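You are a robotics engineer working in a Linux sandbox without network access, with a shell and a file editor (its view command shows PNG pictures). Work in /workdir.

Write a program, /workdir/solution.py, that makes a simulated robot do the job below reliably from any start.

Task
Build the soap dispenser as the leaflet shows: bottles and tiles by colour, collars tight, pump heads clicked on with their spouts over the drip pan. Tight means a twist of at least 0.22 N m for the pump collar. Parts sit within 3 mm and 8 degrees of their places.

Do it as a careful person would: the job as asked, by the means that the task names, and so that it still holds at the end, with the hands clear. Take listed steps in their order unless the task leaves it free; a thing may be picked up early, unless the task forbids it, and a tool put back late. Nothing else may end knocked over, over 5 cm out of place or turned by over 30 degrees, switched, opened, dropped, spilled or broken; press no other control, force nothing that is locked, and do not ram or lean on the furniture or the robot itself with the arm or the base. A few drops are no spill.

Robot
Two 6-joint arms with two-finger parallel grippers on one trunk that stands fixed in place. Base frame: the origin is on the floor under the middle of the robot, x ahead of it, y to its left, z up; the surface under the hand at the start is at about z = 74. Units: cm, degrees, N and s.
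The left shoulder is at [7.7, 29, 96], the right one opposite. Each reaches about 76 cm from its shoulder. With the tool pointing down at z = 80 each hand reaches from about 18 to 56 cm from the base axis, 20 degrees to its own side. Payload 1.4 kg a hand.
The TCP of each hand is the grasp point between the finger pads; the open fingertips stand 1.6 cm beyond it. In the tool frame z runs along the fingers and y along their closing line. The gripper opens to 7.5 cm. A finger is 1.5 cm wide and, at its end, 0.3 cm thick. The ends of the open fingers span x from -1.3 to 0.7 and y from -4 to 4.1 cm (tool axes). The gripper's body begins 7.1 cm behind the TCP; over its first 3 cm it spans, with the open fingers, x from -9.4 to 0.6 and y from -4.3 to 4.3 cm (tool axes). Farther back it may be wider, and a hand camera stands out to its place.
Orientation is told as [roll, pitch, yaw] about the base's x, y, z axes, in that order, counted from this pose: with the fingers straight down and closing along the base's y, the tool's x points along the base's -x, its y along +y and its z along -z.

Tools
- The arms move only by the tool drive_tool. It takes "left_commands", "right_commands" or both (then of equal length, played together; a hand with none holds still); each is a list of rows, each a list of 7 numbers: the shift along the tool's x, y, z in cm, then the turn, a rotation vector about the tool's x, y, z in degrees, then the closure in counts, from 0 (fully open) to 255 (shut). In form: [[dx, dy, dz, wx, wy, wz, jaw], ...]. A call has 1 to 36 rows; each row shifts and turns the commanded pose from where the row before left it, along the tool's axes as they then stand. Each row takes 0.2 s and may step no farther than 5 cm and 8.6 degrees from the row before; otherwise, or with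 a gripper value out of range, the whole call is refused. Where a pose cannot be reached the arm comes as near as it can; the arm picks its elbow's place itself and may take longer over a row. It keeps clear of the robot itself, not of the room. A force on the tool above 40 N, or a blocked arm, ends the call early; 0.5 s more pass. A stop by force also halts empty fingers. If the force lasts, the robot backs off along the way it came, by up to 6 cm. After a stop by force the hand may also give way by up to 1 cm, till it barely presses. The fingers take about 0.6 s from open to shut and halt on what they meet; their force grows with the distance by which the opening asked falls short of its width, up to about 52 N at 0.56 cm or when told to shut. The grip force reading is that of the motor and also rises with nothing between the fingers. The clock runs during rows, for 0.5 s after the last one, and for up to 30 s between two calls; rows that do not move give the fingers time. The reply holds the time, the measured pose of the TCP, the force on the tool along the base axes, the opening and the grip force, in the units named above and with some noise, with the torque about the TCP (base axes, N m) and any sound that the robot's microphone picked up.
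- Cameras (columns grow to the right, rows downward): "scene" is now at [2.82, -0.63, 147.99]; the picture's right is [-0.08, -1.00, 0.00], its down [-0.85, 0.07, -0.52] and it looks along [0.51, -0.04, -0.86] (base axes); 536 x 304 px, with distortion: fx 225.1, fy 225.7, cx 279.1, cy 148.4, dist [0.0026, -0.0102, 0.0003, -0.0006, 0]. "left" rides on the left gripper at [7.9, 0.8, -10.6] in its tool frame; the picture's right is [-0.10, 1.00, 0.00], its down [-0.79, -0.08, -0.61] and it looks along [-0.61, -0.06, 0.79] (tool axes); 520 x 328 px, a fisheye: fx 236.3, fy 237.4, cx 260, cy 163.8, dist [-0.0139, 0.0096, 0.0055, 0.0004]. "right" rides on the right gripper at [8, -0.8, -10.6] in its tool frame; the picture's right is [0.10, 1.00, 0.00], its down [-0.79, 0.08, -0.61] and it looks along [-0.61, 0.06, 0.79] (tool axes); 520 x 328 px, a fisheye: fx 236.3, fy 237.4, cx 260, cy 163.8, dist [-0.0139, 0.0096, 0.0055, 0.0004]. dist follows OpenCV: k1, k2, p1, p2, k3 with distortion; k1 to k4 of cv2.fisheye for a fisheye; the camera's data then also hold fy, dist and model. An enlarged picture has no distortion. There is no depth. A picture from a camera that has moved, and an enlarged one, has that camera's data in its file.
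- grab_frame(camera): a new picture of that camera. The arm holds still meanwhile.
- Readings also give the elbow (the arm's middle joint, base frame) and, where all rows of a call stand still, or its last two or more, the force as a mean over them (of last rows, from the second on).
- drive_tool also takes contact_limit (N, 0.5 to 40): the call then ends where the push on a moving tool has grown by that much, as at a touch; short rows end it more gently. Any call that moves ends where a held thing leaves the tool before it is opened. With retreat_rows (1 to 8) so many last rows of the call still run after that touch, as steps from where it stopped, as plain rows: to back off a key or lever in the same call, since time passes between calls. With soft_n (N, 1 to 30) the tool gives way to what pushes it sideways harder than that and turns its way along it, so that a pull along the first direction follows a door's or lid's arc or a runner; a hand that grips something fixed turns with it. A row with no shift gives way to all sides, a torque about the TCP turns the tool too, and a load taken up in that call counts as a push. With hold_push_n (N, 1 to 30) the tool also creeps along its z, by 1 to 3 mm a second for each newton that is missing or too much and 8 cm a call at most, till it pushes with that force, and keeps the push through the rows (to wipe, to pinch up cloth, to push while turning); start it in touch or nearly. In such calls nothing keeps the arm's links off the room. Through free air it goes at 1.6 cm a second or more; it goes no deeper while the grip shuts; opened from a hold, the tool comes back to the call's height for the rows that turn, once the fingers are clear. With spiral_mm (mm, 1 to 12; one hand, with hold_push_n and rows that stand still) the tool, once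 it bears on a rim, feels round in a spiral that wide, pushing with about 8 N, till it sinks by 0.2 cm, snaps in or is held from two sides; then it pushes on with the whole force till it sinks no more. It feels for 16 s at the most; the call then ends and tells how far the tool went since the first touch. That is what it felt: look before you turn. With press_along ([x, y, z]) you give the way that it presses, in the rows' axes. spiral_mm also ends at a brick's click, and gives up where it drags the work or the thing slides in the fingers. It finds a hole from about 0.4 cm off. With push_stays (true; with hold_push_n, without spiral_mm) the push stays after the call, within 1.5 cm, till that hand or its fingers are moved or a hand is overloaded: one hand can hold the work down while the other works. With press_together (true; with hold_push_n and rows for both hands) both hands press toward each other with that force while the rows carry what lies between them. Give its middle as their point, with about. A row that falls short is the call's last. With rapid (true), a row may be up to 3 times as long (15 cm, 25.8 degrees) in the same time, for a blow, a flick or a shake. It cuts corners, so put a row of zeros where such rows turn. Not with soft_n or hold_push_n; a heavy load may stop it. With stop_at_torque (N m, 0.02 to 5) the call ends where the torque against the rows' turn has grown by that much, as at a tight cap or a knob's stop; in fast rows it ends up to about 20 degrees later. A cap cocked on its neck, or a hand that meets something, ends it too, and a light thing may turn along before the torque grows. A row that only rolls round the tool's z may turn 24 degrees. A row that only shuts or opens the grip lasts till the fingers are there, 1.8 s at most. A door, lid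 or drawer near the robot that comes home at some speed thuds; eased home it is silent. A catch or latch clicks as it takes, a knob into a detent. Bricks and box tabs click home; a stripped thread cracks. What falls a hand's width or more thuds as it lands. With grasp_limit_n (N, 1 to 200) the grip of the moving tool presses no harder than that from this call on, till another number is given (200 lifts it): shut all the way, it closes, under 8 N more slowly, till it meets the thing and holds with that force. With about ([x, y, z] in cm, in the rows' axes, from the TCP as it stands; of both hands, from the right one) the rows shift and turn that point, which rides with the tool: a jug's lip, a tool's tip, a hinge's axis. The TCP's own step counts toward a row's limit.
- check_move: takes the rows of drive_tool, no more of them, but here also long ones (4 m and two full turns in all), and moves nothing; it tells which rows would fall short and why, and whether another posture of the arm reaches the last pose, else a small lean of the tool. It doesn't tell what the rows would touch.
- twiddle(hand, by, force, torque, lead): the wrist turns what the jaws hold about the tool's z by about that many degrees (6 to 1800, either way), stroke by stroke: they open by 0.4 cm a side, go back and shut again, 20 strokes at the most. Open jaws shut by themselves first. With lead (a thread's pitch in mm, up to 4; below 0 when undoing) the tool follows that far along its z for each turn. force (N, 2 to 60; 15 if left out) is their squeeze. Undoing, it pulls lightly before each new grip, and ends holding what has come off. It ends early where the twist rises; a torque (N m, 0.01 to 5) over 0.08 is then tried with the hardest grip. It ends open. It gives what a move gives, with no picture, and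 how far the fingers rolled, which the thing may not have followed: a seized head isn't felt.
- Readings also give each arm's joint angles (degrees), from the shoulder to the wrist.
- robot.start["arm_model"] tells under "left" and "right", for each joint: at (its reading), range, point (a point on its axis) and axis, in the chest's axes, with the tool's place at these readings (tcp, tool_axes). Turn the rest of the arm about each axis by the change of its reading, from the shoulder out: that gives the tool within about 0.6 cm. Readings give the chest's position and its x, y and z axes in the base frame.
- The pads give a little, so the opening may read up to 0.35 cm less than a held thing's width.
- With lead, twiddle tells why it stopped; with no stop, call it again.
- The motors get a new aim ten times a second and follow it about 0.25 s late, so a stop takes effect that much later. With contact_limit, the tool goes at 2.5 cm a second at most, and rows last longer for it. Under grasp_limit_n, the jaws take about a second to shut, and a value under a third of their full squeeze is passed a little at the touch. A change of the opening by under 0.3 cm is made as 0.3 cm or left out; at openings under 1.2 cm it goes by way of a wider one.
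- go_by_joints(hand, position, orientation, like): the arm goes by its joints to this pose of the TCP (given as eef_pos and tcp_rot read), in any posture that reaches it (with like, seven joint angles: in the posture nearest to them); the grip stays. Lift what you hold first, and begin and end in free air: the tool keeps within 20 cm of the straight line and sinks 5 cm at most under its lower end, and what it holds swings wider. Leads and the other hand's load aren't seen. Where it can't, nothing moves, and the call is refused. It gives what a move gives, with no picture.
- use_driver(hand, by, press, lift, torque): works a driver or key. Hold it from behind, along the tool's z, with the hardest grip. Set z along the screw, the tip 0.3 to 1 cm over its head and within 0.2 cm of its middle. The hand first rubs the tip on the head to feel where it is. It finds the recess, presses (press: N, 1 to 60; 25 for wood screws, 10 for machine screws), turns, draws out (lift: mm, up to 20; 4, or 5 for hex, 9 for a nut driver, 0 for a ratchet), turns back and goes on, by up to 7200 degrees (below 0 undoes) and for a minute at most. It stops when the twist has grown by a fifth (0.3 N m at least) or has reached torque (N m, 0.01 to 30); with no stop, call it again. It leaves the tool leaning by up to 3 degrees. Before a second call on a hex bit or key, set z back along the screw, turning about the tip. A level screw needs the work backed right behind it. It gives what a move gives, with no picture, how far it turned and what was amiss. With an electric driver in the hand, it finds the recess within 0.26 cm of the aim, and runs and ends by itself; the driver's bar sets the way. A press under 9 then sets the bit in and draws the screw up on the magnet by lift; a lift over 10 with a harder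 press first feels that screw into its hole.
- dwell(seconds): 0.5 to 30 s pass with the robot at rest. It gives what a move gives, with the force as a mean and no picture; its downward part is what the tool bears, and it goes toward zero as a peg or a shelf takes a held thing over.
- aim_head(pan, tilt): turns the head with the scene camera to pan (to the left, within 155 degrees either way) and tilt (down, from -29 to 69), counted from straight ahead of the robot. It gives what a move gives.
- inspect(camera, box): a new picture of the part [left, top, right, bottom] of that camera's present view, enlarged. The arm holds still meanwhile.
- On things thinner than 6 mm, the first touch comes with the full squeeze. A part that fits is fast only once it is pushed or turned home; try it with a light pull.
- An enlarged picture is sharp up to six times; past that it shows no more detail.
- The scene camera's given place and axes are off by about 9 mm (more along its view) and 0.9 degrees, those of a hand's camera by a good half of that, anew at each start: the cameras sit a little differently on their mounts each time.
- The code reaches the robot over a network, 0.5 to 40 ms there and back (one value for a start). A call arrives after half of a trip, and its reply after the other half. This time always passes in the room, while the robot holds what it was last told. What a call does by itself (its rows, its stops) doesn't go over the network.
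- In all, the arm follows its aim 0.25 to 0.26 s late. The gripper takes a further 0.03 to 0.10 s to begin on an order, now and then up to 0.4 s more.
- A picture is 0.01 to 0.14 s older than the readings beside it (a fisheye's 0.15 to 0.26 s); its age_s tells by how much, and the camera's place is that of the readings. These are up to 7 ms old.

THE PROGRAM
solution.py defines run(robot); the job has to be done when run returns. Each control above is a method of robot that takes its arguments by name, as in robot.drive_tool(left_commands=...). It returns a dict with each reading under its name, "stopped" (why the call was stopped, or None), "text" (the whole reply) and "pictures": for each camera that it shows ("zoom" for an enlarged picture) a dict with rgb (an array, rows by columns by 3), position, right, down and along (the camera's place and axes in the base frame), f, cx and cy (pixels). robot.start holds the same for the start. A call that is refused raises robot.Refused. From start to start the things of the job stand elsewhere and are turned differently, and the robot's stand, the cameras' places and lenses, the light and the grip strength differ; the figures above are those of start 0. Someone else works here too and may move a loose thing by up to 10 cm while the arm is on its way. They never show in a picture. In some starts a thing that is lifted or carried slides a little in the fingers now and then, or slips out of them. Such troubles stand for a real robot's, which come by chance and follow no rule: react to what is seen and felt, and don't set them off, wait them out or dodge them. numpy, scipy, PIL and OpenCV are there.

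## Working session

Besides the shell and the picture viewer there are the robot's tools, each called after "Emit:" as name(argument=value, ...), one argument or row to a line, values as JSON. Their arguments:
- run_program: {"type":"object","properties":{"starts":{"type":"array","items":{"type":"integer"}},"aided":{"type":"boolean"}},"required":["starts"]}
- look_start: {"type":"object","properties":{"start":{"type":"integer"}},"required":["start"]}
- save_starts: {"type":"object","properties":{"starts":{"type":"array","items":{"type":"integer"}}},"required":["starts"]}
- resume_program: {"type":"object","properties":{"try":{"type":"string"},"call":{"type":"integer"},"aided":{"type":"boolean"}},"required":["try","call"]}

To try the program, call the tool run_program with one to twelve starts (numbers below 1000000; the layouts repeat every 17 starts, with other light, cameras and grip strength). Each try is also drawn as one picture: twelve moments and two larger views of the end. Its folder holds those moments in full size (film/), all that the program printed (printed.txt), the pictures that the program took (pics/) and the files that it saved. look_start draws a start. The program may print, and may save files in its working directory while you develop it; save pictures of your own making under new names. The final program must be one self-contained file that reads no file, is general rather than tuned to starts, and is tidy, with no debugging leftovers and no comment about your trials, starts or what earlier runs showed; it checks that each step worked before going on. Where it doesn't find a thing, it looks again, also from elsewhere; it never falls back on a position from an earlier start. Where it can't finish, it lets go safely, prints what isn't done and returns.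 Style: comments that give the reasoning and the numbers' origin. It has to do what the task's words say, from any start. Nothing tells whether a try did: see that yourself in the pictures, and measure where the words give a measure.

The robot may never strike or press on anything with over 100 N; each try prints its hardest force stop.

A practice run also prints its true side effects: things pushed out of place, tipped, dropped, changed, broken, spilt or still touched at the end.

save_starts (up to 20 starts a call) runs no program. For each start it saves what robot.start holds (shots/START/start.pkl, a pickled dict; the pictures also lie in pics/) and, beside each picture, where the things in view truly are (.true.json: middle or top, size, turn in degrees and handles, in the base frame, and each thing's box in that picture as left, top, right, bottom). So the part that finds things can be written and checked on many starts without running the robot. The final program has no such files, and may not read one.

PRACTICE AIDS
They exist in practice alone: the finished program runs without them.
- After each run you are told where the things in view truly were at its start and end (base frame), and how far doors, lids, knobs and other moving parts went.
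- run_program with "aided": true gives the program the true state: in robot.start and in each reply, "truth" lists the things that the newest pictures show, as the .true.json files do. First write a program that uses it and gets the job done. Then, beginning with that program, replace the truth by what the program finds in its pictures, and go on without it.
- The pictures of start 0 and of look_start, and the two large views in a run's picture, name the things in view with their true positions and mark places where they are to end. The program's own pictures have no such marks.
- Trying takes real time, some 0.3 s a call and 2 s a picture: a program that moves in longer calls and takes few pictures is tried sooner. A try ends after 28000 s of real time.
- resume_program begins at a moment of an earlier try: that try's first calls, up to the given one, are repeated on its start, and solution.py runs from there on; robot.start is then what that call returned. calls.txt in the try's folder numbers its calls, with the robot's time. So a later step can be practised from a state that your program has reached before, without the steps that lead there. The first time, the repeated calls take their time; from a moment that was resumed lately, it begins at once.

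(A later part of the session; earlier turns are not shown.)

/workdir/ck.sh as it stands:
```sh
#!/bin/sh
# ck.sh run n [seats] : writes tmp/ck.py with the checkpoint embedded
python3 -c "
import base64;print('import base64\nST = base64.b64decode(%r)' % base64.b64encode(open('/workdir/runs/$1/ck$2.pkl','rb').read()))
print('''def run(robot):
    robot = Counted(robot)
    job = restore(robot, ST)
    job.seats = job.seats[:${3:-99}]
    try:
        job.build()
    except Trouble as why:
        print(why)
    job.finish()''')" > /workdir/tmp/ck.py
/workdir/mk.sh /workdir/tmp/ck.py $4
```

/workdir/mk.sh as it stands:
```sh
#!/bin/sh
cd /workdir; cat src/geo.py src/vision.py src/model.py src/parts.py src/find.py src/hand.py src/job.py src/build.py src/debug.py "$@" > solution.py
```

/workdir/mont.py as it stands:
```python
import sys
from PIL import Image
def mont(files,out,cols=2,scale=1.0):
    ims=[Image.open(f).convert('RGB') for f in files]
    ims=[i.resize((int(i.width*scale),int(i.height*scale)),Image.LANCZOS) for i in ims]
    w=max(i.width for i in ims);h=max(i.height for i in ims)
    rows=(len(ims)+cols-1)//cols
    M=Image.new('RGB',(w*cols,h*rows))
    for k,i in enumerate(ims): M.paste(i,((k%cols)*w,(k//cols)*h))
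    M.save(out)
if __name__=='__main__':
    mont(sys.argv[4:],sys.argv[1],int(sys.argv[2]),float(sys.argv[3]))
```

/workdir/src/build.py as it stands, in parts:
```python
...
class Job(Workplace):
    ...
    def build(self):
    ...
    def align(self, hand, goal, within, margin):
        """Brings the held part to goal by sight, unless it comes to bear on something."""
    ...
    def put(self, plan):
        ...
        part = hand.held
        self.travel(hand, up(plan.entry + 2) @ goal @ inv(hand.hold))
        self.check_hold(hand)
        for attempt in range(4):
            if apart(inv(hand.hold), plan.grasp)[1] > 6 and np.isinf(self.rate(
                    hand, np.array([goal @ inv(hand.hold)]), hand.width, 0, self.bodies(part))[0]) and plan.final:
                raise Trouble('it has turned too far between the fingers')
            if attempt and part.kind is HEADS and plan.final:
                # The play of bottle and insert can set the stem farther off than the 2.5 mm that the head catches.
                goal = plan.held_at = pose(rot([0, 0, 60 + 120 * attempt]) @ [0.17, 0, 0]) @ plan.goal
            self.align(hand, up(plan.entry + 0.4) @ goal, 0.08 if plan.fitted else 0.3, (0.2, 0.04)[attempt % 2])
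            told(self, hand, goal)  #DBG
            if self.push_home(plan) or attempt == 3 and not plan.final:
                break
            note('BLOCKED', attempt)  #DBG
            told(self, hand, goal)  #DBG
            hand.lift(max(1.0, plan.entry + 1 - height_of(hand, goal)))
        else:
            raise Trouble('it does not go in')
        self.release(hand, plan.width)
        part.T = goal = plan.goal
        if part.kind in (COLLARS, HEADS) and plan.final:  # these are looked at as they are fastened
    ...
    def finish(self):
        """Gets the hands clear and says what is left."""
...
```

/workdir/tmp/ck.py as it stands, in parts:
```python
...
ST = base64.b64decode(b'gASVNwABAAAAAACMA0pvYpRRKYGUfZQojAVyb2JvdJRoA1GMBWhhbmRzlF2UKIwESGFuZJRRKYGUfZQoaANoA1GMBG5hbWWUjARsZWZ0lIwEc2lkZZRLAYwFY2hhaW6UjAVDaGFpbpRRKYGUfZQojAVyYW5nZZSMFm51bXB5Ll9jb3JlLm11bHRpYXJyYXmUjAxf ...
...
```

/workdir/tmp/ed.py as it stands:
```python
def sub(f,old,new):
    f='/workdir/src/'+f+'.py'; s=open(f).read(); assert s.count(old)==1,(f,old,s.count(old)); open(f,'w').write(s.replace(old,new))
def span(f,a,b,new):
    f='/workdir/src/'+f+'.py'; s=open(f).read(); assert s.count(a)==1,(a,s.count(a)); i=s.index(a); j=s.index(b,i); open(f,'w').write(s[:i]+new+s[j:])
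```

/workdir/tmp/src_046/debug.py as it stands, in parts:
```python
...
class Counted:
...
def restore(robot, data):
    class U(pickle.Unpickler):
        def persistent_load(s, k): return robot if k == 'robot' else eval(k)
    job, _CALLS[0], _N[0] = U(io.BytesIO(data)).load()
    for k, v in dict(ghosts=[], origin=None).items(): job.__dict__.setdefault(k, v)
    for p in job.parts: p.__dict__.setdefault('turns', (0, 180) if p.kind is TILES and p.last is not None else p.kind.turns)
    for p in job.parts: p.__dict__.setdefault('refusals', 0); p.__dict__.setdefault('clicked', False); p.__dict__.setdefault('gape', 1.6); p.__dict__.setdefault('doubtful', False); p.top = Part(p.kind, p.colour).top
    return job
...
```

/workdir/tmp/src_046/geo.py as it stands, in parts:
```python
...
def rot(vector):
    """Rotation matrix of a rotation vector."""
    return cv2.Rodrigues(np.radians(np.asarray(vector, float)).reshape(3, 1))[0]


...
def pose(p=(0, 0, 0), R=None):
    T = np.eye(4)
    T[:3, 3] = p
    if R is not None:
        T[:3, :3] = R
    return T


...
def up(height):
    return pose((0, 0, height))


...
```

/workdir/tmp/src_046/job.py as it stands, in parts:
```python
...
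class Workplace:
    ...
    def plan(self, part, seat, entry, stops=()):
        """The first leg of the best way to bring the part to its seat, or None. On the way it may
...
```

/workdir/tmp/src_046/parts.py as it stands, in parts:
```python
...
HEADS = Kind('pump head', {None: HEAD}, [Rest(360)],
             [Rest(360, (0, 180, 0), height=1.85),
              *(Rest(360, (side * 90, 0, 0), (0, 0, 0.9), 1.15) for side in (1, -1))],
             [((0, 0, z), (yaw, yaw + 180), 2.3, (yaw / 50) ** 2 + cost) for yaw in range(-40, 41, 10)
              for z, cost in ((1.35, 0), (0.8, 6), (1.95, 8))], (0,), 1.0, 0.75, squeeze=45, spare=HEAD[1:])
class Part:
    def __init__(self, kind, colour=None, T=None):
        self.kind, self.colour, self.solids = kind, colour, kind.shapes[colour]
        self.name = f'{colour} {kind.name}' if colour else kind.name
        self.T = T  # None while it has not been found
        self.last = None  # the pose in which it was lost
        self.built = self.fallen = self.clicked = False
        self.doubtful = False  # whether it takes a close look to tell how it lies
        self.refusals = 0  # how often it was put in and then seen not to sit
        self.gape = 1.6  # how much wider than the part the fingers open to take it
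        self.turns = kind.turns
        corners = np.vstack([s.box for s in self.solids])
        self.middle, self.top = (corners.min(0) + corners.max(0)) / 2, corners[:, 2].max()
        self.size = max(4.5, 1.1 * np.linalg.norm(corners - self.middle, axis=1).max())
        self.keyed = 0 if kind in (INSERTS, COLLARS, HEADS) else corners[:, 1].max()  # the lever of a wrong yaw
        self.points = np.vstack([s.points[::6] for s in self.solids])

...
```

Emit:
resume_program(
  try="046_start307",
  call=731,
  aided=true,
)

```text
start 307: the program ran to its end; ended at 1473 s after 477 calls; force stops 0; side effects: none; picture: runs/050_start307/film.png
truly, at the start (base frame, cm): green refill bottle middle [54.0, 20.2, 80.2], turned -90.0 degrees; green name tile middle [42.5, 12.4, 76.4], turned -90.0 degrees; pump insert middle [55.5, -25.5, 82.1], turned -90.0 degrees; pink refill bottle middle [54.0, 12.4, 80.2], turned -90.0 degrees; pink name tile middle [42.5, 28.0, 76.4], turned -90.0 degrees; pump insert middle [55.5, -31.0, 82.1], turned -90.0 degrees; orange refill bottle middle [68.6, 22.6, 76.3], turned 90.0 degrees; orange name tile middle [42.5, 20.2, 76.4], turned -90.0 degrees; pump insert middle [55.5, -36.5, 82.1], turned -90.0 degrees; black yoke middle [38.0, -5.0, 76.2], turned -90.0 degrees; steel drip pan middle [34.0, 20.0, 75.6], turned -90.0 degrees; pump collar middle [50.7, -21.1, 75.9], turned -148.0 degrees; pump head middle [34.1, -23.4, 75.8], turned -113.0 degrees; pump collar middle [50.5, -37.3, 75.9], turned -4.0 degrees; pump head middle [40.0, -36.2, 75.8], turned 139.0 degrees; pump collar middle [50.0, -43.3, 75.9], turned 50.0 degrees
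truly, at the end (base frame, cm): green refill bottle middle [52.7, 1.5, 81.8], turned 0.0 degrees; green name tile middle [48.8, 1.5, 78.0], turned -90.0 degrees; pump insert middle [52.6, 1.5, 83.7], turned -92.0 degrees; pink refill bottle middle [52.7, -5.1, 81.8], turned -90.0 degrees; pink name tile middle [48.8, -5.0, 78.0], turned -90.0 degrees; pump insert middle [52.6, -5.1, 83.7], turned -91.0 degrees; orange refill bottle middle [52.6, -11.6, 81.8], turned 89.0 degrees; orange name tile middle [48.8, -11.6, 78.0], turned -90.0 degrees; pump insert middle [52.5, -11.6, 83.7], turned -90.0 degrees; black yoke middle [52.6, -5.0, 84.9], turned -90.0 degrees; steel drip pan middle [45.5, -5.1, 77.2], turned -90.0 degrees; pump collar middle [52.6, -11.6, 86.6], turned -162.0 degrees; pump head middle [50.5, 1.5, 90.1], turned -91.0 degrees; pump collar middle [52.7, -5.1, 86.6], turned 15.0 degrees; pump head middle [34.9, -5.3, 75.8], turned -176.0 degrees; pump collar middle [52.7, 1.5, 86.6], turned 52.0 degrees
pink pump head: it does not go in
pink pump head: it does not go in
pink pump head: it does not go in
pink pump head: it does not go in
pink pump head: it does not go in
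Not done: pink pump head, orange pump head
```

```bash
cd /workdir && grep -E ' (felt|click (4|6|16|24) |snap|BLOCKED|=====|SLID|TROUBLE|eased|STUDIED)' runs/050_start307/say.txt | cut -c1-130 | head -90
```

```text
0 ===== pink pump head right final True tilts 28.0 28.0 cost 6.16 [53.65 -6.03 89.1 ] 
1096 felt [ 0.36  0.04  0.95  0.26 -1.33  0.1 ] 
1097 click 4 [-6.62 -3.43  8.58] [ 0.29 -0.02  0.83  0.23 -0.73  0.14]  
1098 eased 5.89 [ 0.37 -0.05  0.96  0.09 -0.86 -0.02] 
1098 BLOCKED 0 
1101 SLID [-0.06 -0.01  0.05  0.33  2.61  0.39] (np.float64(0.0), np.float64(0.0)) 
1105 felt [ 0.19  0.01  1.01 -0.02 -0.56 -0.06] 
1106 click 4 [ 0.45  1.   11.99] [ 0.17 -0.02  0.87  0.02 -0.79  0.26]  
1108 eased 6.28 [ 0.2  -0.04  0.95  0.09 -0.79  0.24] 
1108 BLOCKED 1 
1113 felt [ 0.15  0.07  1.01  0.07 -0.55  0.1 ] 
1114 click 4 [ 0.91  1.05 11.87] [ 0.14  0.05  0.86  0.13 -0.65  0.09]  
1115 eased 6.49 [ 0.23  0.07  0.92  0.09 -0.64  0.12] 
1115 BLOCKED 2 
1122 felt [ 0.16  0.08  1.01  0.37 -0.44 -0.01] 
1124 click 4 [-0.46  0.42 12.11] [ 0.18 -0.01  0.82  0.22 -0.66 -0.09]  
1125 eased 5.22 [ 0.23  0.    0.88  0.11 -0.59  0.02] 
1125 BLOCKED 3 
1126 TROUBLE pink pump head it does not go in 
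1137 felt [-0.06  0.04 -0.04  0.29  0.27  0.05] 
1142 ===== pink pump head right final True tilts 27.99 28.0 cost 6.94 [53.65 -6.03 89.1 ] 
1168 felt [ 0.07 -0.01  0.99  0.46 -0.35  0.04] 
1169 click 4 [ 1.44  0.02 13.68] [ 0.01 -0.04  0.84  0.43 -0.26 -0.01]  
1170 eased 7.05 [ 0.02  0.    0.89  0.51 -0.19  0.03] 
1170 BLOCKED 0 
1176 felt [ 0.12  0.05  0.96  0.38 -0.65 -0.01] 
1177 click 4 [ 0.3  -0.05 13.54] [ 0.06 -0.    0.8   0.31 -0.61 -0.02]  
1178 eased 10.02 [ 0.08  0.05  0.9   0.38 -0.55  0.02] 
1178 BLOCKED 1 
1186 felt [ 0.19  0.05  0.92  0.6  -0.95 -0.1 ] 
1188 click 4 [-6.28 -3.67  9.6 ] [ 0.13  0.03  0.8   0.34 -0.3  -0.  ]  
1189 eased 8.79 [ 0.15  0.05  0.92  0.42 -0.46 -0.  ] 
1189 BLOCKED 2 
1194 felt [ 0.19 -0.04  0.98  0.21 -0.5  -0.17] 
1195 click 4 [ 0.53 -0.14 13.61] [ 0.09 -0.06  0.81  0.17 -0.56 -0.01]  
1196 eased 10.61 [ 0.09 -0.02  0.87  0.21 -0.63  0.02] 
1196 BLOCKED 3 
1198 TROUBLE pink pump head it does not go in 
1210 felt [ 0.01 -0.13 -0.08 -0.35 -0.18  0.75] 
1214 ===== pink pump head left final True tilts 35.08 35.0 cost 7.1 [53.65 -6.03 89.1 ] 
1243 felt [ 0.47 -0.17  0.98 -0.83 -1.22  0.39] 
1245 click 4 [-4.56  3.46  8.17] [ 0.37 -0.12  0.83 -0.4  -0.96 -0.03]  
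1246 eased 2.95 [ 0.31 -0.08  0.95 -0.32 -0.8  -0.05] 
1246 BLOCKED 0 
1252 felt [ 0.39 -0.22  0.91 -1.08 -1.21  0.09] 
1254 click 4 [-7.02  5.31  7.33] [ 0.32 -0.09  0.81 -0.77 -0.99 -0.06]  
1255 eased 6.58 [ 0.35 -0.08  0.92 -0.66 -0.94 -0.02] 
1255 BLOCKED 1 
1263 felt [ 0.39 -0.2   0.87 -0.8  -1.   -0.01] 
1265 click 4 [ 2.   -2.06  9.17] [ 0.33 -0.15  0.75 -0.63 -0.79 -0.  ]  
1266 eased 3.35 [ 0.33 -0.15  0.89 -0.56 -0.71  0.01] 
1266 BLOCKED 2 
1269 SLID [ 0.04  0.   -0.05  0.21  1.11 -0.02] (np.float64(0.0), np.float64(0.0)) 
1271 felt [ 0.24 -0.15  0.99 -0.17 -0.29 -0.41] 
1273 click 4 [ 2.87 -2.12 12.06] [ 0.33 -0.19  0.78 -0.26 -0.73 -0.18]  
1274 eased 6.42 [ 0.36 -0.2   0.9  -0.46 -1.05 -0.16] 
1274 BLOCKED 3 
1276 TROUBLE pink pump head it does not go in 
1286 felt [-0.18 -0.17 -0.11 -0.08  0.56 -0.38] 
1292 ===== pink pump head left final True tilts 47.64 48.0 cost 9.04 [53.65 -6.03 89.1 ] 
1312 felt [ 0.56 -0.01  0.97 -0.59 -1.88  0.65] 
1314 click 4 [ 1.5  -2.93  8.74] [ 0.49 -0.01  0.81 -0.28 -1.44  0.51]  
1315 eased 5.4 [ 0.54 -0.    0.96 -0.24 -1.58  0.58] 
1315 BLOCKED 0 
1318 SLID [ 0.09 -0.    0.2   0.19  2.38  0.19] (np.float64(0.0), np.float64(0.0)) 
1325 felt [ 0.32  0.    0.78 -0.   -1.42  0.35] 
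1326 click 4 [-6.18  5.67  5.07] [ 0.24 -0.02  0.66  0.08 -0.73  0.04]  
1328 click 6 [-3.54  1.71  8.6 ] [ 0.29  0.02  0.61  0.27 -0.84  0.18]  
1333 click 16 [-3.57 -0.4  18.53] [ 0.42  0.09  0.12  0.71 -1.49  0.44]  
1333 SLID [-0.06  0.01 -0.31  2.11 -1.5   1.24] (np.float64(0.34170620088655757), np.float64(12.000000303397174)) 
1336 eased 2.74 [-0.23 -0.1   0.81 -2.1   9.48 -2.26] 
1336 BLOCKED 1 
1342 felt [ 0.48 -0.11  1.   -0.95 -1.55  0.68] 
1344 click 4 [ 1.46 -2.48  7.31] [ 0.46 -0.16  0.87 -0.67 -1.59  0.43]  
1345 eased 2.85 [ 0.45 -0.1   0.98 -0.43 -1.52  0.51] 
1345 BLOCKED 2 
1350 SLID [ 0.07 -0.   -0.11  0.31  0.33  0.15] (np.float64(0.0), np.float64(0.0)) 
1355 felt [ 0.5  -0.17  0.95 -0.68 -1.79  0.47] 
1356 click 4 [-2.43  1.27  5.72] [ 0.36 -0.09  0.78 -0.28 -1.23  0.34]  
1358 eased 4.37 [ 0.4  -0.13  0.92 -0.52 -1.52  0.3 ] 
1358 BLOCKED 3 
1359 TROUBLE pink pump head it does not go in 
1369 felt [-0.31 -0.12 -0.22 -0.18  0.63 -0.48] 
1375 ===== pink pump head left final True tilts 35.02 35.0 cost 10.61 [53.65 -6.03 89.1 ] 
1399 felt [ 0.26 -0.21  0.96 -0.51 -0.76  0.19] 
1400 click 4 [-3.95  2.71  8.51] [ 0.18 -0.14  0.76 -0.57 -0.71  0.02]  
1402 eased 4.32 [ 0.25 -0.19  0.83 -0.59 -0.74  0.03] 
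1402 BLOCKED 0 
1410 felt [ 0.38 -0.3   0.95 -0.99 -1.07  0.1 ] 
1411 click 4 [-1.59  1.34  9.29] [ 0.31 -0.16  0.79 -0.45 -0.8  -0.12]  
```

```bash
cd /workdir && python3 - <<'E'
import sys; sys.path.insert(0,'tmp')
from ed import *
span('build',"                # The play of bottle and insert can set","            self.align(hand, up(plan.entry + 0.4)",'''                # The play of bottle and insert can set the stem farther off than the 2.5 mm that the
                # head's hole catches, so the tries go round its place in a widening spiral.
                part.refusals += 1
                shift = rot([0, 0, 40 + 140 * part.refusals]) @ [0.17 + 0.02 * part.refusals, 0, 0]
                goal = plan.held_at = pose(shift) @ plan.goal
''')
sub('parts',"# how often it was put in and then seen not to sit","# how often it was put in and then found not to sit")
E
cat > tmp/x6.py <<'E'
def run(robot):
    robot = Counted(robot)
    job = restore(robot, ST)
    a, b = job.seats[-2:]
    T = a.T
    a.T = pose((0.5, 0.1, 0)) @ a.T
    b.T = pose((-0.3, 0.25, 0)) @ b.T
    HEADS.caught = 1.2
    old = job.recover
    def recover():
        a.T, HEADS.caught = T, 0.75
        old()
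    job.recover = recover
    globals()['checkpoint'] = lambda *a: None
    try:
        job.build()
    except Trouble as why:
        print(why)
    job.finish()
E
./ck.sh 046_start307 731 99 tmp/x6.py
```

```text
(no output)
```

Emit:
resume_program(
  try="046_start307",
  call=731,
  aided=true,
)

```text
start 307: the program ran to its end; ended at 2738 s after 590 calls; force stops 0; side effects: none; picture: runs/051_start307/film.png
truly, at the start (base frame, cm): green refill bottle middle [54.0, 20.2, 80.2], turned -90.0 degrees; green name tile middle [42.5, 12.4, 76.4], turned -90.0 degrees; pump insert middle [55.5, -25.5, 82.1], turned -90.0 degrees; pink refill bottle middle [54.0, 12.4, 80.2], turned -90.0 degrees; pink name tile middle [42.5, 28.0, 76.4], turned -90.0 degrees; pump insert middle [55.5, -31.0, 82.1], turned -90.0 degrees; orange refill bottle middle [68.6, 22.6, 76.3], turned 90.0 degrees; orange name tile middle [42.5, 20.2, 76.4], turned -90.0 degrees; pump insert middle [55.5, -36.5, 82.1], turned -90.0 degrees; black yoke middle [38.0, -5.0, 76.2], turned -90.0 degrees; steel drip pan middle [34.0, 20.0, 75.6], turned -90.0 degrees; pump collar middle [50.7, -21.1, 75.9], turned -148.0 degrees; pump head middle [34.1, -23.4, 75.8], turned -113.0 degrees; pump collar middle [50.5, -37.3, 75.9], turned -4.0 degrees; pump head middle [40.0, -36.2, 75.8], turned 139.0 degrees; pump collar middle [50.0, -43.3, 75.9], turned 50.0 degrees
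truly, at the end (base frame, cm): green refill bottle middle [57.4, 1.4, 79.4], turned 180.0 degrees; green name tile middle [48.5, 1.6, 78.0], turned -90.0 degrees; pink refill bottle middle [58.3, -4.9, 78.7], turned -83.0 degrees; pink name tile middle [48.5, -5.0, 78.0], turned -90.0 degrees; orange refill bottle middle [59.0, -11.4, 78.4], turned 98.0 degrees; orange name tile middle [48.7, -11.6, 78.0], turned -89.0 degrees; black yoke middle [61.0, -4.5, 77.1], turned -83.0 degrees; steel drip pan middle [45.5, -5.1, 77.2], turned -90.0 degrees; pump head middle [65.6, 2.9, 77.2], turned -81.0 degrees; pump head middle [52.5, -2.3, 77.7], turned 173.0 degrees; pump head middle [50.5, 12.6, 75.8], turned -75.0 degrees
pink pump head: it has turned too far between the fingers
pink pump head: it does not sit straight on its stem
pink pump head: it is nowhere to be seen
pink pump head: it is nowhere to be seen
pink pump head: no hand can take it there
pink pump head: no hand can take it there
pink pump head: the pump head is not where it was
pink pump head: the pump head is not where it was
pink pump head: the pump head is not where it was
pink pump head: the pump head is not where it was
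pink pump head: the pump head is not where it was
Not done: pink pump head, orange pump head
```

```bash
cd /workdir && grep -E ' (felt|click (4|16|24) |snap|BLOCKED|=====|SLID|TROUBLE|eased|STUDIED|RESULT)' runs/051_start307/say.txt | cut -c1-130 | head -70
```

```text
0 ===== pink pump head right final True tilts 28.0 28.0 cost 6.16 [53.65 -6.03 89.1 ] 
1096 felt [ 0.13  0.07  1.04  0.42 -0.44 -0.17] 
1097 click 4 [-0.93  0.41 12.2 ] [ 0.13  0.04  0.88  0.35 -0.55  0.09]  
1104 click 16 [-1.79 -1.59 10.68] [ 0.54  0.07 -0.49 -0.07 -0.58 -0.05]  
1104 SLID [-0.35  0.   -0.06 -4.79  6.7  -1.16] (np.float64(1.1940503986972344), np.float64(48.000001170016816)) 
1106 eased -2.95 [-0.47  0.04  0.9   1.25 54.44  4.77] 
1106 SLID [-0.05  0.01  0.1  -2.43 12.18 -0.62] (np.float64(0.0), np.float64(0.0)) 
1106 BLOCKED 0 
1108 TROUBLE pink pump head it has turned too far between the fingers 
1118 felt [-0.01  0.03 -0.05  0.04  0.15 -0.31] 
1120 RESULT pump head [-1.01 -0.34 -0.07  0.27 -1.    3.96] 
1122 ===== pink pump head right final True tilts 27.99 28.0 cost 6.94 [53.15 -6.13 89.1 ] 
1149 felt [-0.08 -0.06 -0.5   0.08  0.36 -0.09] 
1151 click 4 [ 2.02  1.19 -0.23] [-0.29 -0.28 -0.22 -0.55  0.98 -0.19]  
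1158 click 16 [-0.68 -0.08  0.08] [-1.61 -1.05 -2.05 -2.74  4.76 -0.32]  
1163 click 24 [-3.67 -1.57 -1.23] [-2.44 -1.56 -3.31 -4.16  7.08 -0.48]  
1166 eased 0.18 [-0.22 -0.23  0.03 -0.34  0.64 -0.71] 
1179 STUDIED pump head 0.28 [53.18 -7.35 90.22] -39.03 76.71 [f416]
1179 TROUBLE pink pump head it does not sit straight on its stem 
1349 TROUBLE pink pump head it is nowhere to be seen 
1499 STUDIED pump head 0.16 [52.86 12.03 76.52] 86.15 178.84 [f466]
1548 STUDIED pump head 0.33 [48.67 -2.87 75.64] -70.9 12.95 [f473]
1548 TROUBLE pink pump head it is nowhere to be seen 
1699 STUDIED pump head 0.18 [52.87 12.03 76.52] 52.44 178.36 [f494]
1738 STUDIED pump head 0.46 [ 48.33 -14.59  77.88] -85.65 137.93 [f500]
1771 TROUBLE pink pump head no hand can take it there 
1806 TROUBLE pink pump head no hand can take it there 
1842 TROUBLE pink pump head the pump head is not where it was 
2008 STUDIED pump head 0.33 [ 49.49 -14.46  76.57] -115.06 126.18 [f534]
2032 STUDIED pump head 0.44 [ 61.4  -16.97  78.19] 77.04 121.0 [f539]
2065 TROUBLE pink pump head the pump head is not where it was 
2232 STUDIED pump head 0.46 [45.48  4.03 76.61] 97.0 94.59 [f567]
2265 TROUBLE pink pump head the pump head is not where it was 
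2452 STUDIED pump head 0.42 [ 45.93 -13.75  77.52] -93.22 103.75 [f593]
2484 TROUBLE pink pump head the pump head is not where it was 
2662 STUDIED pump head 0.34 [44.97  4.04 76.65] 120.87 91.52 [f619]
2697 STUDIED pump head 0.58 [42.79  1.61 76.64] 97.82 71.92 [f623]
2730 TROUBLE pink pump head the pump head is not where it was 
```

```bash
cd /workdir && awk '$1>=1102 && $1<=1150' runs/051_start307/say.txt | grep -v ' fit ' | cut -c1-190 | head -70
```

```text
1102    > r 3 [53.78 -6.   91.65] lag [1.58 0.6  2.14] [ 1.97 -4.87 -0.08] F [-3.01 -0.74 19.86] M [0.03 0.09 0.01] w 2.19 50.3   
1102 click 12 [-3.01 -0.74 19.86] [ 0.44  0.04  0.55  0.14 -0.94  0.08]  
1103    > r 3 [53.79 -6.02 91.32] lag [1.75 0.7  2.12] [ 1.97 -5.23 -0.14] F [-3.44 -0.92 19.32] M [ 0.02  0.15 -0.02] w 2.21 50.4   
1103 click 14 [-3.44 -0.92 19.32] [ 0.44  0.01  0.21 -0.1  -0.63  0.06]  
1104    > r 3 [53.89 -5.96 90.61] lag [2.06 0.82 1.67] [ 2.33 -5.76 -0.33] F [-1.79 -1.59 10.68] M [-0.04 -0.01  0.  ] w 2.18 50.0   
1104 click 16 [-1.79 -1.59 10.68] [ 0.54  0.07 -0.49 -0.07 -0.58 -0.05]  
1104 locate right [ 0.23  0.04  0.26  0.07 -0.71  0.03] sd [0.28 0.31 0.33] [0.02 0.01 0.02] 0.68 500 [f346]
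1104 SLID [-0.35  0.   -0.06 -4.79  6.7  -1.16] (np.float64(1.1940503986972344), np.float64(48.000001170016816)) 
1104 TRUTH [('pump head', [50.5, 1.6, 90.1], -91.0, 0), ('pump head', [40.0, -36.2, 75.8], 139.0, 0)] 
1106    > r 5 [53.81 -5.97 91.18] lag [0.62 0.18 0.01] [ 0.42 -1.13 -0.1 ] F [ 2.84  1.77 -2.95] M [ 0.02 -0.22  0.01] w 2.18 50.1   ('heard', 'snap') 
1106 eased -2.95 [-0.47  0.04  0.9   1.25 54.44  4.77] 
1106 locate right [ 0.02 -0.07 -0.14  0.03  0.15  0.16] sd [0.28 0.31 0.33] [0.02 0.01 0.02] 0.6 367 [f357]
1106 locate right [ 0.02 -0.08 -0.15  0.09  0.09  0.18] sd [0.61 0.68 0.71] [0.03 0.01 0.02] 0.61 378 [f358]
1106 SLID [-0.05  0.01  0.1  -2.43 12.18 -0.62] (np.float64(0.0), np.float64(0.0)) 
1106 BLOCKED 0 
1106 TRUTH [('pump head', [50.5, 1.6, 90.1], -91.0, 0), ('pump head', [40.0, -36.2, 75.8], 139.0, 0)] 
1108    > r 3 [53.53 -6.14 92.04] lag [ 0.33  0.02 -0.11] [ 0.09 -0.61 -0.09] F [-3.32 -1.92 -5.2 ] M [ 0.04 -0.13 -0.01] w 2.18 49.9   
1108 TROUBLE pink pump head it has turned too far between the fingers 
1109    > l 3 [ 27.11  47.13 100.99] lag [0.07 0.03 0.09] [-0.05  0.37 -0.09] F [1.68 0.94 1.15] M [0.03 0.06 0.02] w 3.07 0.1   
1109 travel right [53.59 12.35 79.2 ] rise 5 lack 0.1 
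1113    > r 17 [53.52 12.49 79.5 ] lag [-0.09  0.18  0.3 ] [ 0.22 -0.03  0.28] F [-0.35  0.13  1.74] M [-0.05  0.    0.02] w 2.18 50.0   ('heard', 'pop') 
1113 locate right [ 0.01  0.04 -0.15  0.15 -0.13 -0.19] sd [0.19 0.21 0.27] [0.07 0.04 0.02] 0.65 182 [f361]
1115    > r 6 [53.56 12.46 77.92] lag [-0.04  0.17  0.35] [ 0.13  0.06 -0.24] F [0.4  1.79 0.89] M [ 0.02  0.   -0.02] w 2.18 50.4   
1115 locate right [ 0.01  0.01  0.05  0.08 -0.07 -0.13] sd [0.12 0.12 0.14] [0.07 0.04 0.02] 0.68 169 [f364]
1115 align [-0.01  0.11  0.36  0.11  0.04 -0.38] 
1115 TRUTH [('pump head', [65.6, 2.9, 77.2], -81.0, 121), ('pump head', [40.0, -36.2, 75.8], 139.0, 0)] 
1116    > r 2 [53.54 12.42 77.41] lag [-0.05  0.08  0.21] [-0.01  0.23 -0.19] F [-4.4 -3.5  1.2] M [-0.02 -0.01 -0.03] w 2.18 49.7   
1117    > r 2 [53.59 12.41 77.05] lag [0.   0.08 0.29] [ 0.09  0.13 -0.21] F [-0.8 -0.1 -0.1] M [-0.02  0.02 -0.03] w 2.18 50.0   
1118    > r 2 [53.57 12.38 76.85] lag [-0.04  0.09  0.45] [ 0.11  0.12 -0.21] F [-4.5 -4.8  4. ] M [0.01 0.11 0.04] w 2.18 49.4   
1118 felt [-0.01  0.03 -0.05  0.04  0.15 -0.31] 
1119    > r 2 [53.51 12.32 76.55] lag [-0.09  0.05  0.21] [-0.02  0.1   0.14] F [1.03 1.42 0.79] M [-0.04  0.01 -0.01] w 3.07 0.0   
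1120    > r 6 [53.56 12.35 80.4 ] lag [-0.09  0.13 -0.02] [ 0.09 -0.03  0.29] F [ 4.09  5.4  -1.36] M [-0.01  0.    0.  ] w 3.07 0.1   
1120 locate right [ 0.   -0.   -0.04 -0.06 -0.03 -0.01] sd [0.15 0.16 0.2 ] [0.05 0.03 0.02] 0.6 182 [f367]
1120 RESULT pump head [-1.01 -0.34 -0.07  0.27 -1.    3.96] 
1120 TRUTH [('pump insert', [59.0, 1.7, 78.5], -80.0, 119), ('green refill bottle', [57.3, 1.4, 79.4], 180.0, 119)] 
1122    > r 6 [53.58 12.34 84.57] lag [-0.03  0.08  0.07] [0.   0.07 0.12] F [ 1.93  2.4  -0.38] M [-0.03  0.02 -0.02] w 3.07 0.1   
1122 ===== pink pump head right final True tilts 27.99 28.0 cost 6.94 [53.15 -6.13 89.1 ] 
1122 travel right [ 39.67 -38.71  80.87] rise 8 lack 0.1 
1131    > r 28 [ 39.64 -38.7   80.98] lag [ 0.   -0.01  0.09] [-0.07 -0.1   0.16] F [-0.03 -0.06  1.83] M [-0.03  0.    0.04] w 3.87 0.0   
1131 locate right [-0.07 -0.15 -0.02 -0.05 -0.02 -0.44] sd [0.23 0.15 0.13] [0.04 0.05 0.04] 0.92 155 [f370]
1131 pick miss [-0.13 -0.08  4.1 ] 0.14 
1133    > r 7 [ 39.72 -38.66  76.81] lag [ 0.07  0.05 -0.03] [ 0.01  0.11 -0.09] F [-1.06  0.59  0.88] M [-0.04  0.06 -0.03] w 3.87 0.1   
1133 locate right [ 0.08 -0.02  0.05  0.09 -0.18 -0.06] sd [0.19 0.12 0.1 ] [0.05 0.05 0.03] 0.91 138 [f373]
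1133 pick miss [ 0.1   0.11 -0.01] 0.18 
1134    > r 2 [ 39.84 -38.67  76.89] lag [0.1  0.13 0.  ] [ 0.01  0.11 -0.09] F [-0.24 -0.1   0.09] M [-0.01 -0.01 -0.02] w 2.18 50.4 {'grasp_limit_n': 45}  
1136    > r 6 [ 39.79 -38.69  80.33] lag [ 0.02  0.06 -0.07] [ 0.01  0.19 -0.19] F [ 0.3   0.23 -2.65] M [-0.05 -0.03  0.  ] w 2.18 49.6   
1136 travel right [52.82 -6.42 94.06] rise 2 lack 0.1 
1142    > r 29 [52.66 -6.35 94.03] lag [-0.06 -0.09  0.02] [0.05 0.11 0.11] F [6.26 3.01 1.2 ] M [ 0.    0.02 -0.07] w 2.18 50.3   
1142 locate right [-0.04 -0.02  0.   -0.11  0.04 -0.06] sd [0.18 0.19 0.2 ] [0.04 0.04 0.05] 0.25 178 [f376]
1142 locate right [-0.06 -0.02  0.02 -0.16  0.07 -0.13] sd [0.62 0.66 0.72] [0.05 0.04 0.06] 0.26 184 [f377]
1144    > r 6 [52.77 -6.38 92.56] lag [-0.05  0.02  0.01] [ 0.06  0.37 -0.2 ] F [4.77 2.73 1.38] M [-0.05  0.01 -0.01] w 2.18 50.3   
1144 locate right [-0.11  0.04 -0.1  -0.21  0.14 -0.09] sd [0.18 0.19 0.2 ] [0.03 0.03 0.05] 0.23 196 [f380]
1144 locate right [ 0.01  0.29 -0.64  0.21  0.24 -0.4 ] sd [0.63 0.66 0.72] [0.04 0.03 0.04] 0.24 206 [f381]
1144 align [-0.06  0.02  0.06  0.08  0.29 -0.06] 
1144 TRUTH [('pump head', [50.4, -5.0, 91.5], -89.0, 1), ('pump head', [65.6, 2.9, 77.2], -81.0, 121)] 
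1146    > r 2 [52.81 -6.42 92.11] lag [-0.   -0.02  0.02] [ 0.07  0.36 -0.2 ] F [3.2 2.6 0.6] M [ 0.02  0.01 -0.07] w 2.18 50.1   
1147    > r 2 [52.75 -6.45 91.49] lag [-0.07 -0.02 -0.1 ] [ 0.01  0.41 -0.2 ] F [3.8 3.4 0.8] M [-0.03  0.03 -0.06] w 2.18 50.2   
1148    > r 2 [52.83 -6.41 91.25] lag [0.01 0.04 0.05] [ 0.09  0.32 -0.2 ] F [1.9 1.6 0.7] M [-0.04  0.01 -0.02] w 2.18 50.1   
1148    > r 2 [52.81 -6.42 90.84] lag [ 0.01 -0.    0.14] [ 0.15  0.25 -0.2 ] F [ 0.9  0.9 -0.1] M [-0.02  0.03 -0.05] w 2.18 50.0   
1149    > r 2 [52.74 -6.46 90.6 ] lag [-0.05 -0.03 -0.  ] [ 0.09  0.32 -0.2 ] F [2.9 1.3 0.5] M [-0.03  0.05 -0.04] w 2.18 50.4   
1149 felt [-0.08 -0.06 -0.5   0.08  0.36 -0.09] 
```

View /workdir/runs/051_start307/film.png

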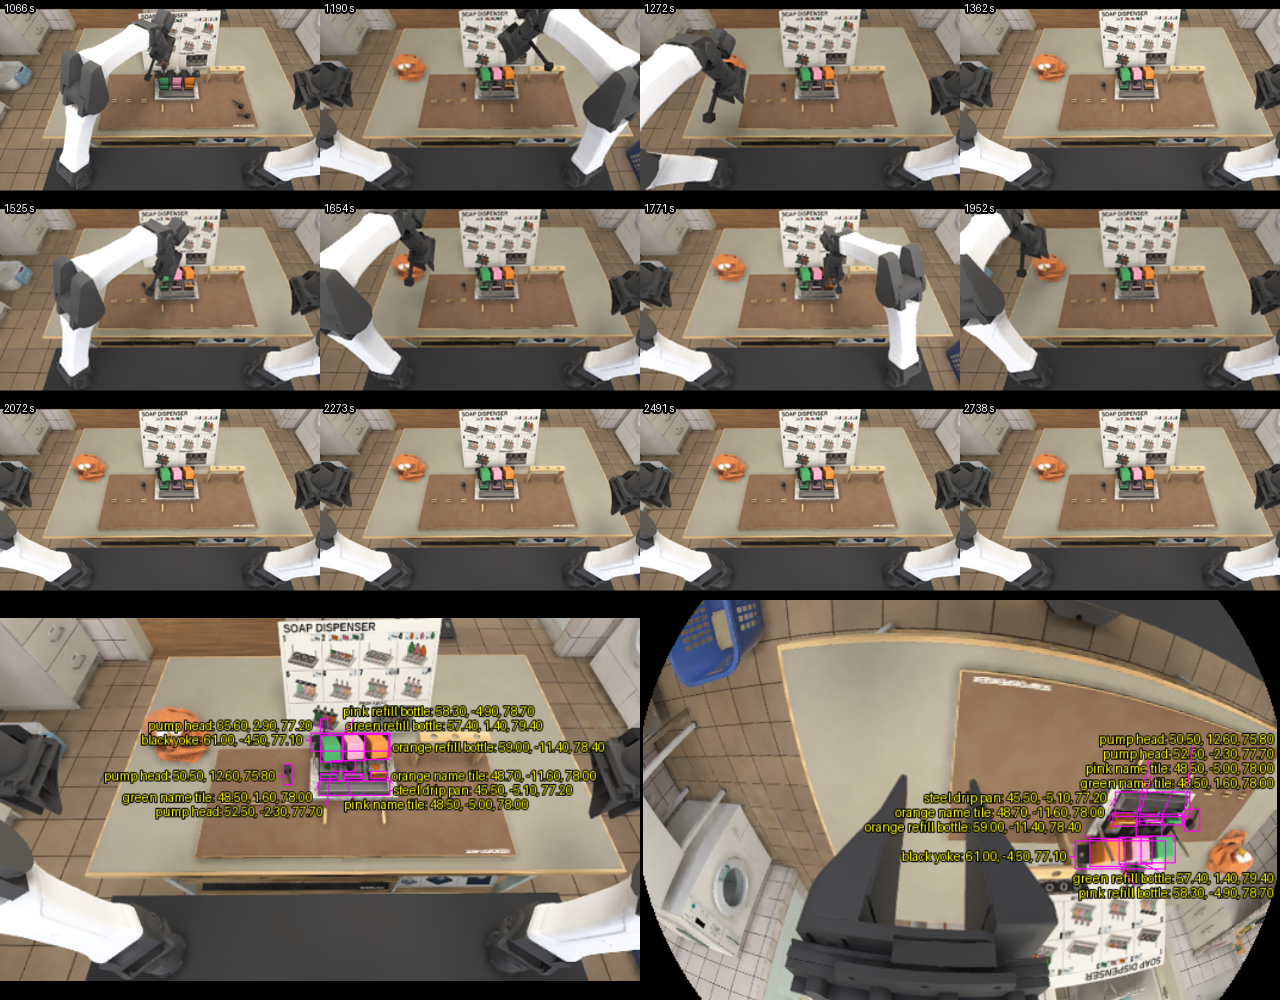

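```bash
cd /workdir && python3 mont.py tmp/m.png 2 0.8 runs/051_start307/f346.jpg runs/051_start307/f357.jpg runs/051_start307/f360.jpg runs/051_start307/f363.jpg; sed -n '/    def click/,/    # -- the collars/p' src/build.py; sed -n '/    def recover/,/    def set_down/p' src/build.py
```

```text
    def click(self, hand, goal):
        """Presses the held head down its stem until it is heard to snap on, which takes 25 N at the most.
        Tells whether it is on the stem so far that it has to be let go."""
        part, T = hand.held, goal @ inv(hand.hold)
        for force in range(4, 40, 2):
            hand.press(up(0.4) @ T, force)  # the stem resists over the last 6 mm
            note('click', force, hand.force, offset(hand.pose @ hand.hold, goal), hand.heard)  #DBG
            if part.clicked:  # the step after the snap takes it right home
                break
            part.clicked = 'snap' in hand.heard
            # A head that has missed its stem stays high, and would tip over between the pads from 15 N on.
            missed = not part.clicked and (height_of(hand, goal) > HEADS.caught
                                           or force in (16, 24) and lean_of(self.check_hold(hand, learn=False)) > 8)
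            if missed or hand.force[2] > 31:
                break
        told(self, hand, goal)  #DBG
        # Pulling would lift the bottle, and pushing would make the arm jump as it lets go.
        hand.press(T if part.clicked else up(0.4) @ T, 2)
        note('eased', hand.force[2], offset(hand.pose @ hand.hold, goal))  #DBG
        if part.clicked:
            return True
        seen = self.check_hold(hand, learn=False)
        return offset(seen, goal)[2] < HOOKED and lean_of(seen) < 8

    def release(self, hand, width):
        hand.held = None
        hand.set_jaws(width + 0.8)
        hand.lift(4)

    def secure(self, seat):
        """Sees that the head has clicked on with its spout over the pan. If not, it is turned and pressed anew."""
        part = seat.part
        hand = min(self.hands, key=lambda hand: apart(hand.pose, seat.T)[0])
        for grips_left in (2, 1, 0):
            part.T = seat.T
            miss = self.examine(hand, part, *HEAD_SPREADS, lambda miss: abs(miss[5]) < 5)
            if miss is None and not part.clicked:
                seat.part, part.T, part.fallen = None, up(HOOKED) @ seat.T, True
                self.study(part)
                raise Trouble('it does not sit straight on its stem')
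            # Unseen, it is where it was heard to go on. Unheard, it has to be seen home after three full pushes.
            if miss is None or abs(miss[5]) < 5 and (part.clicked or not grips_left and miss[2] < 0.15):
                seat.take(part)
                return
            part.T = up(0 if part.clicked else miss[2]) @ seat.T @ spin(miss[5])
            plan = grips_left and self.plan(part, seat.T, 0)
            if not plan:
                raise Trouble('its spout does not point over the pan' if part.clicked else 'it does not click on')
            hand = plan.hand
            self.grip(part, plan)
            hand.turn(hand.poses(hand.aimed), -offset(part.T, seat.T)[5], still=3, stop_at_torque=0.3)
            if not part.clicked:
                self.click(hand, seat.T)
            self.release(hand, plan.width)

    # -- the collars
    def recover(self):
        """Empties the hands and gets them clear, so that a step can begin anew, and in another way."""
        hand, T = self.errand
        hand.mishaps.append(T)
        for hand in self.hands:
            part = hand.held
            for seat in self.seats if part and part.kind in (COLLARS, HEADS) else ():
                if seat.kind is part.kind and apart(hand.pose @ hand.hold, seat.T)[0] < HOOKED:
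                    seat.take(part)
                    hand.held = None
            try:
                if hand.held and hand.width > 0.45 * hand.gripped:
                    self.set_down(hand)
            except Trouble as why:
                print(f'{part.name}: {why}')
            if hand.held:
                part.lose(hand.pose @ hand.hold)
                hand.held = None
            if hand.jaw == counts(0):
                hand.set_jaws(hand.width + 1)
            try:
                hand.lift(max(0.0, min(4, TABLE_TOP + 22 - hand.pose[2, 3])))
            except Trouble:
                pass

    def set_down(self, hand):
```

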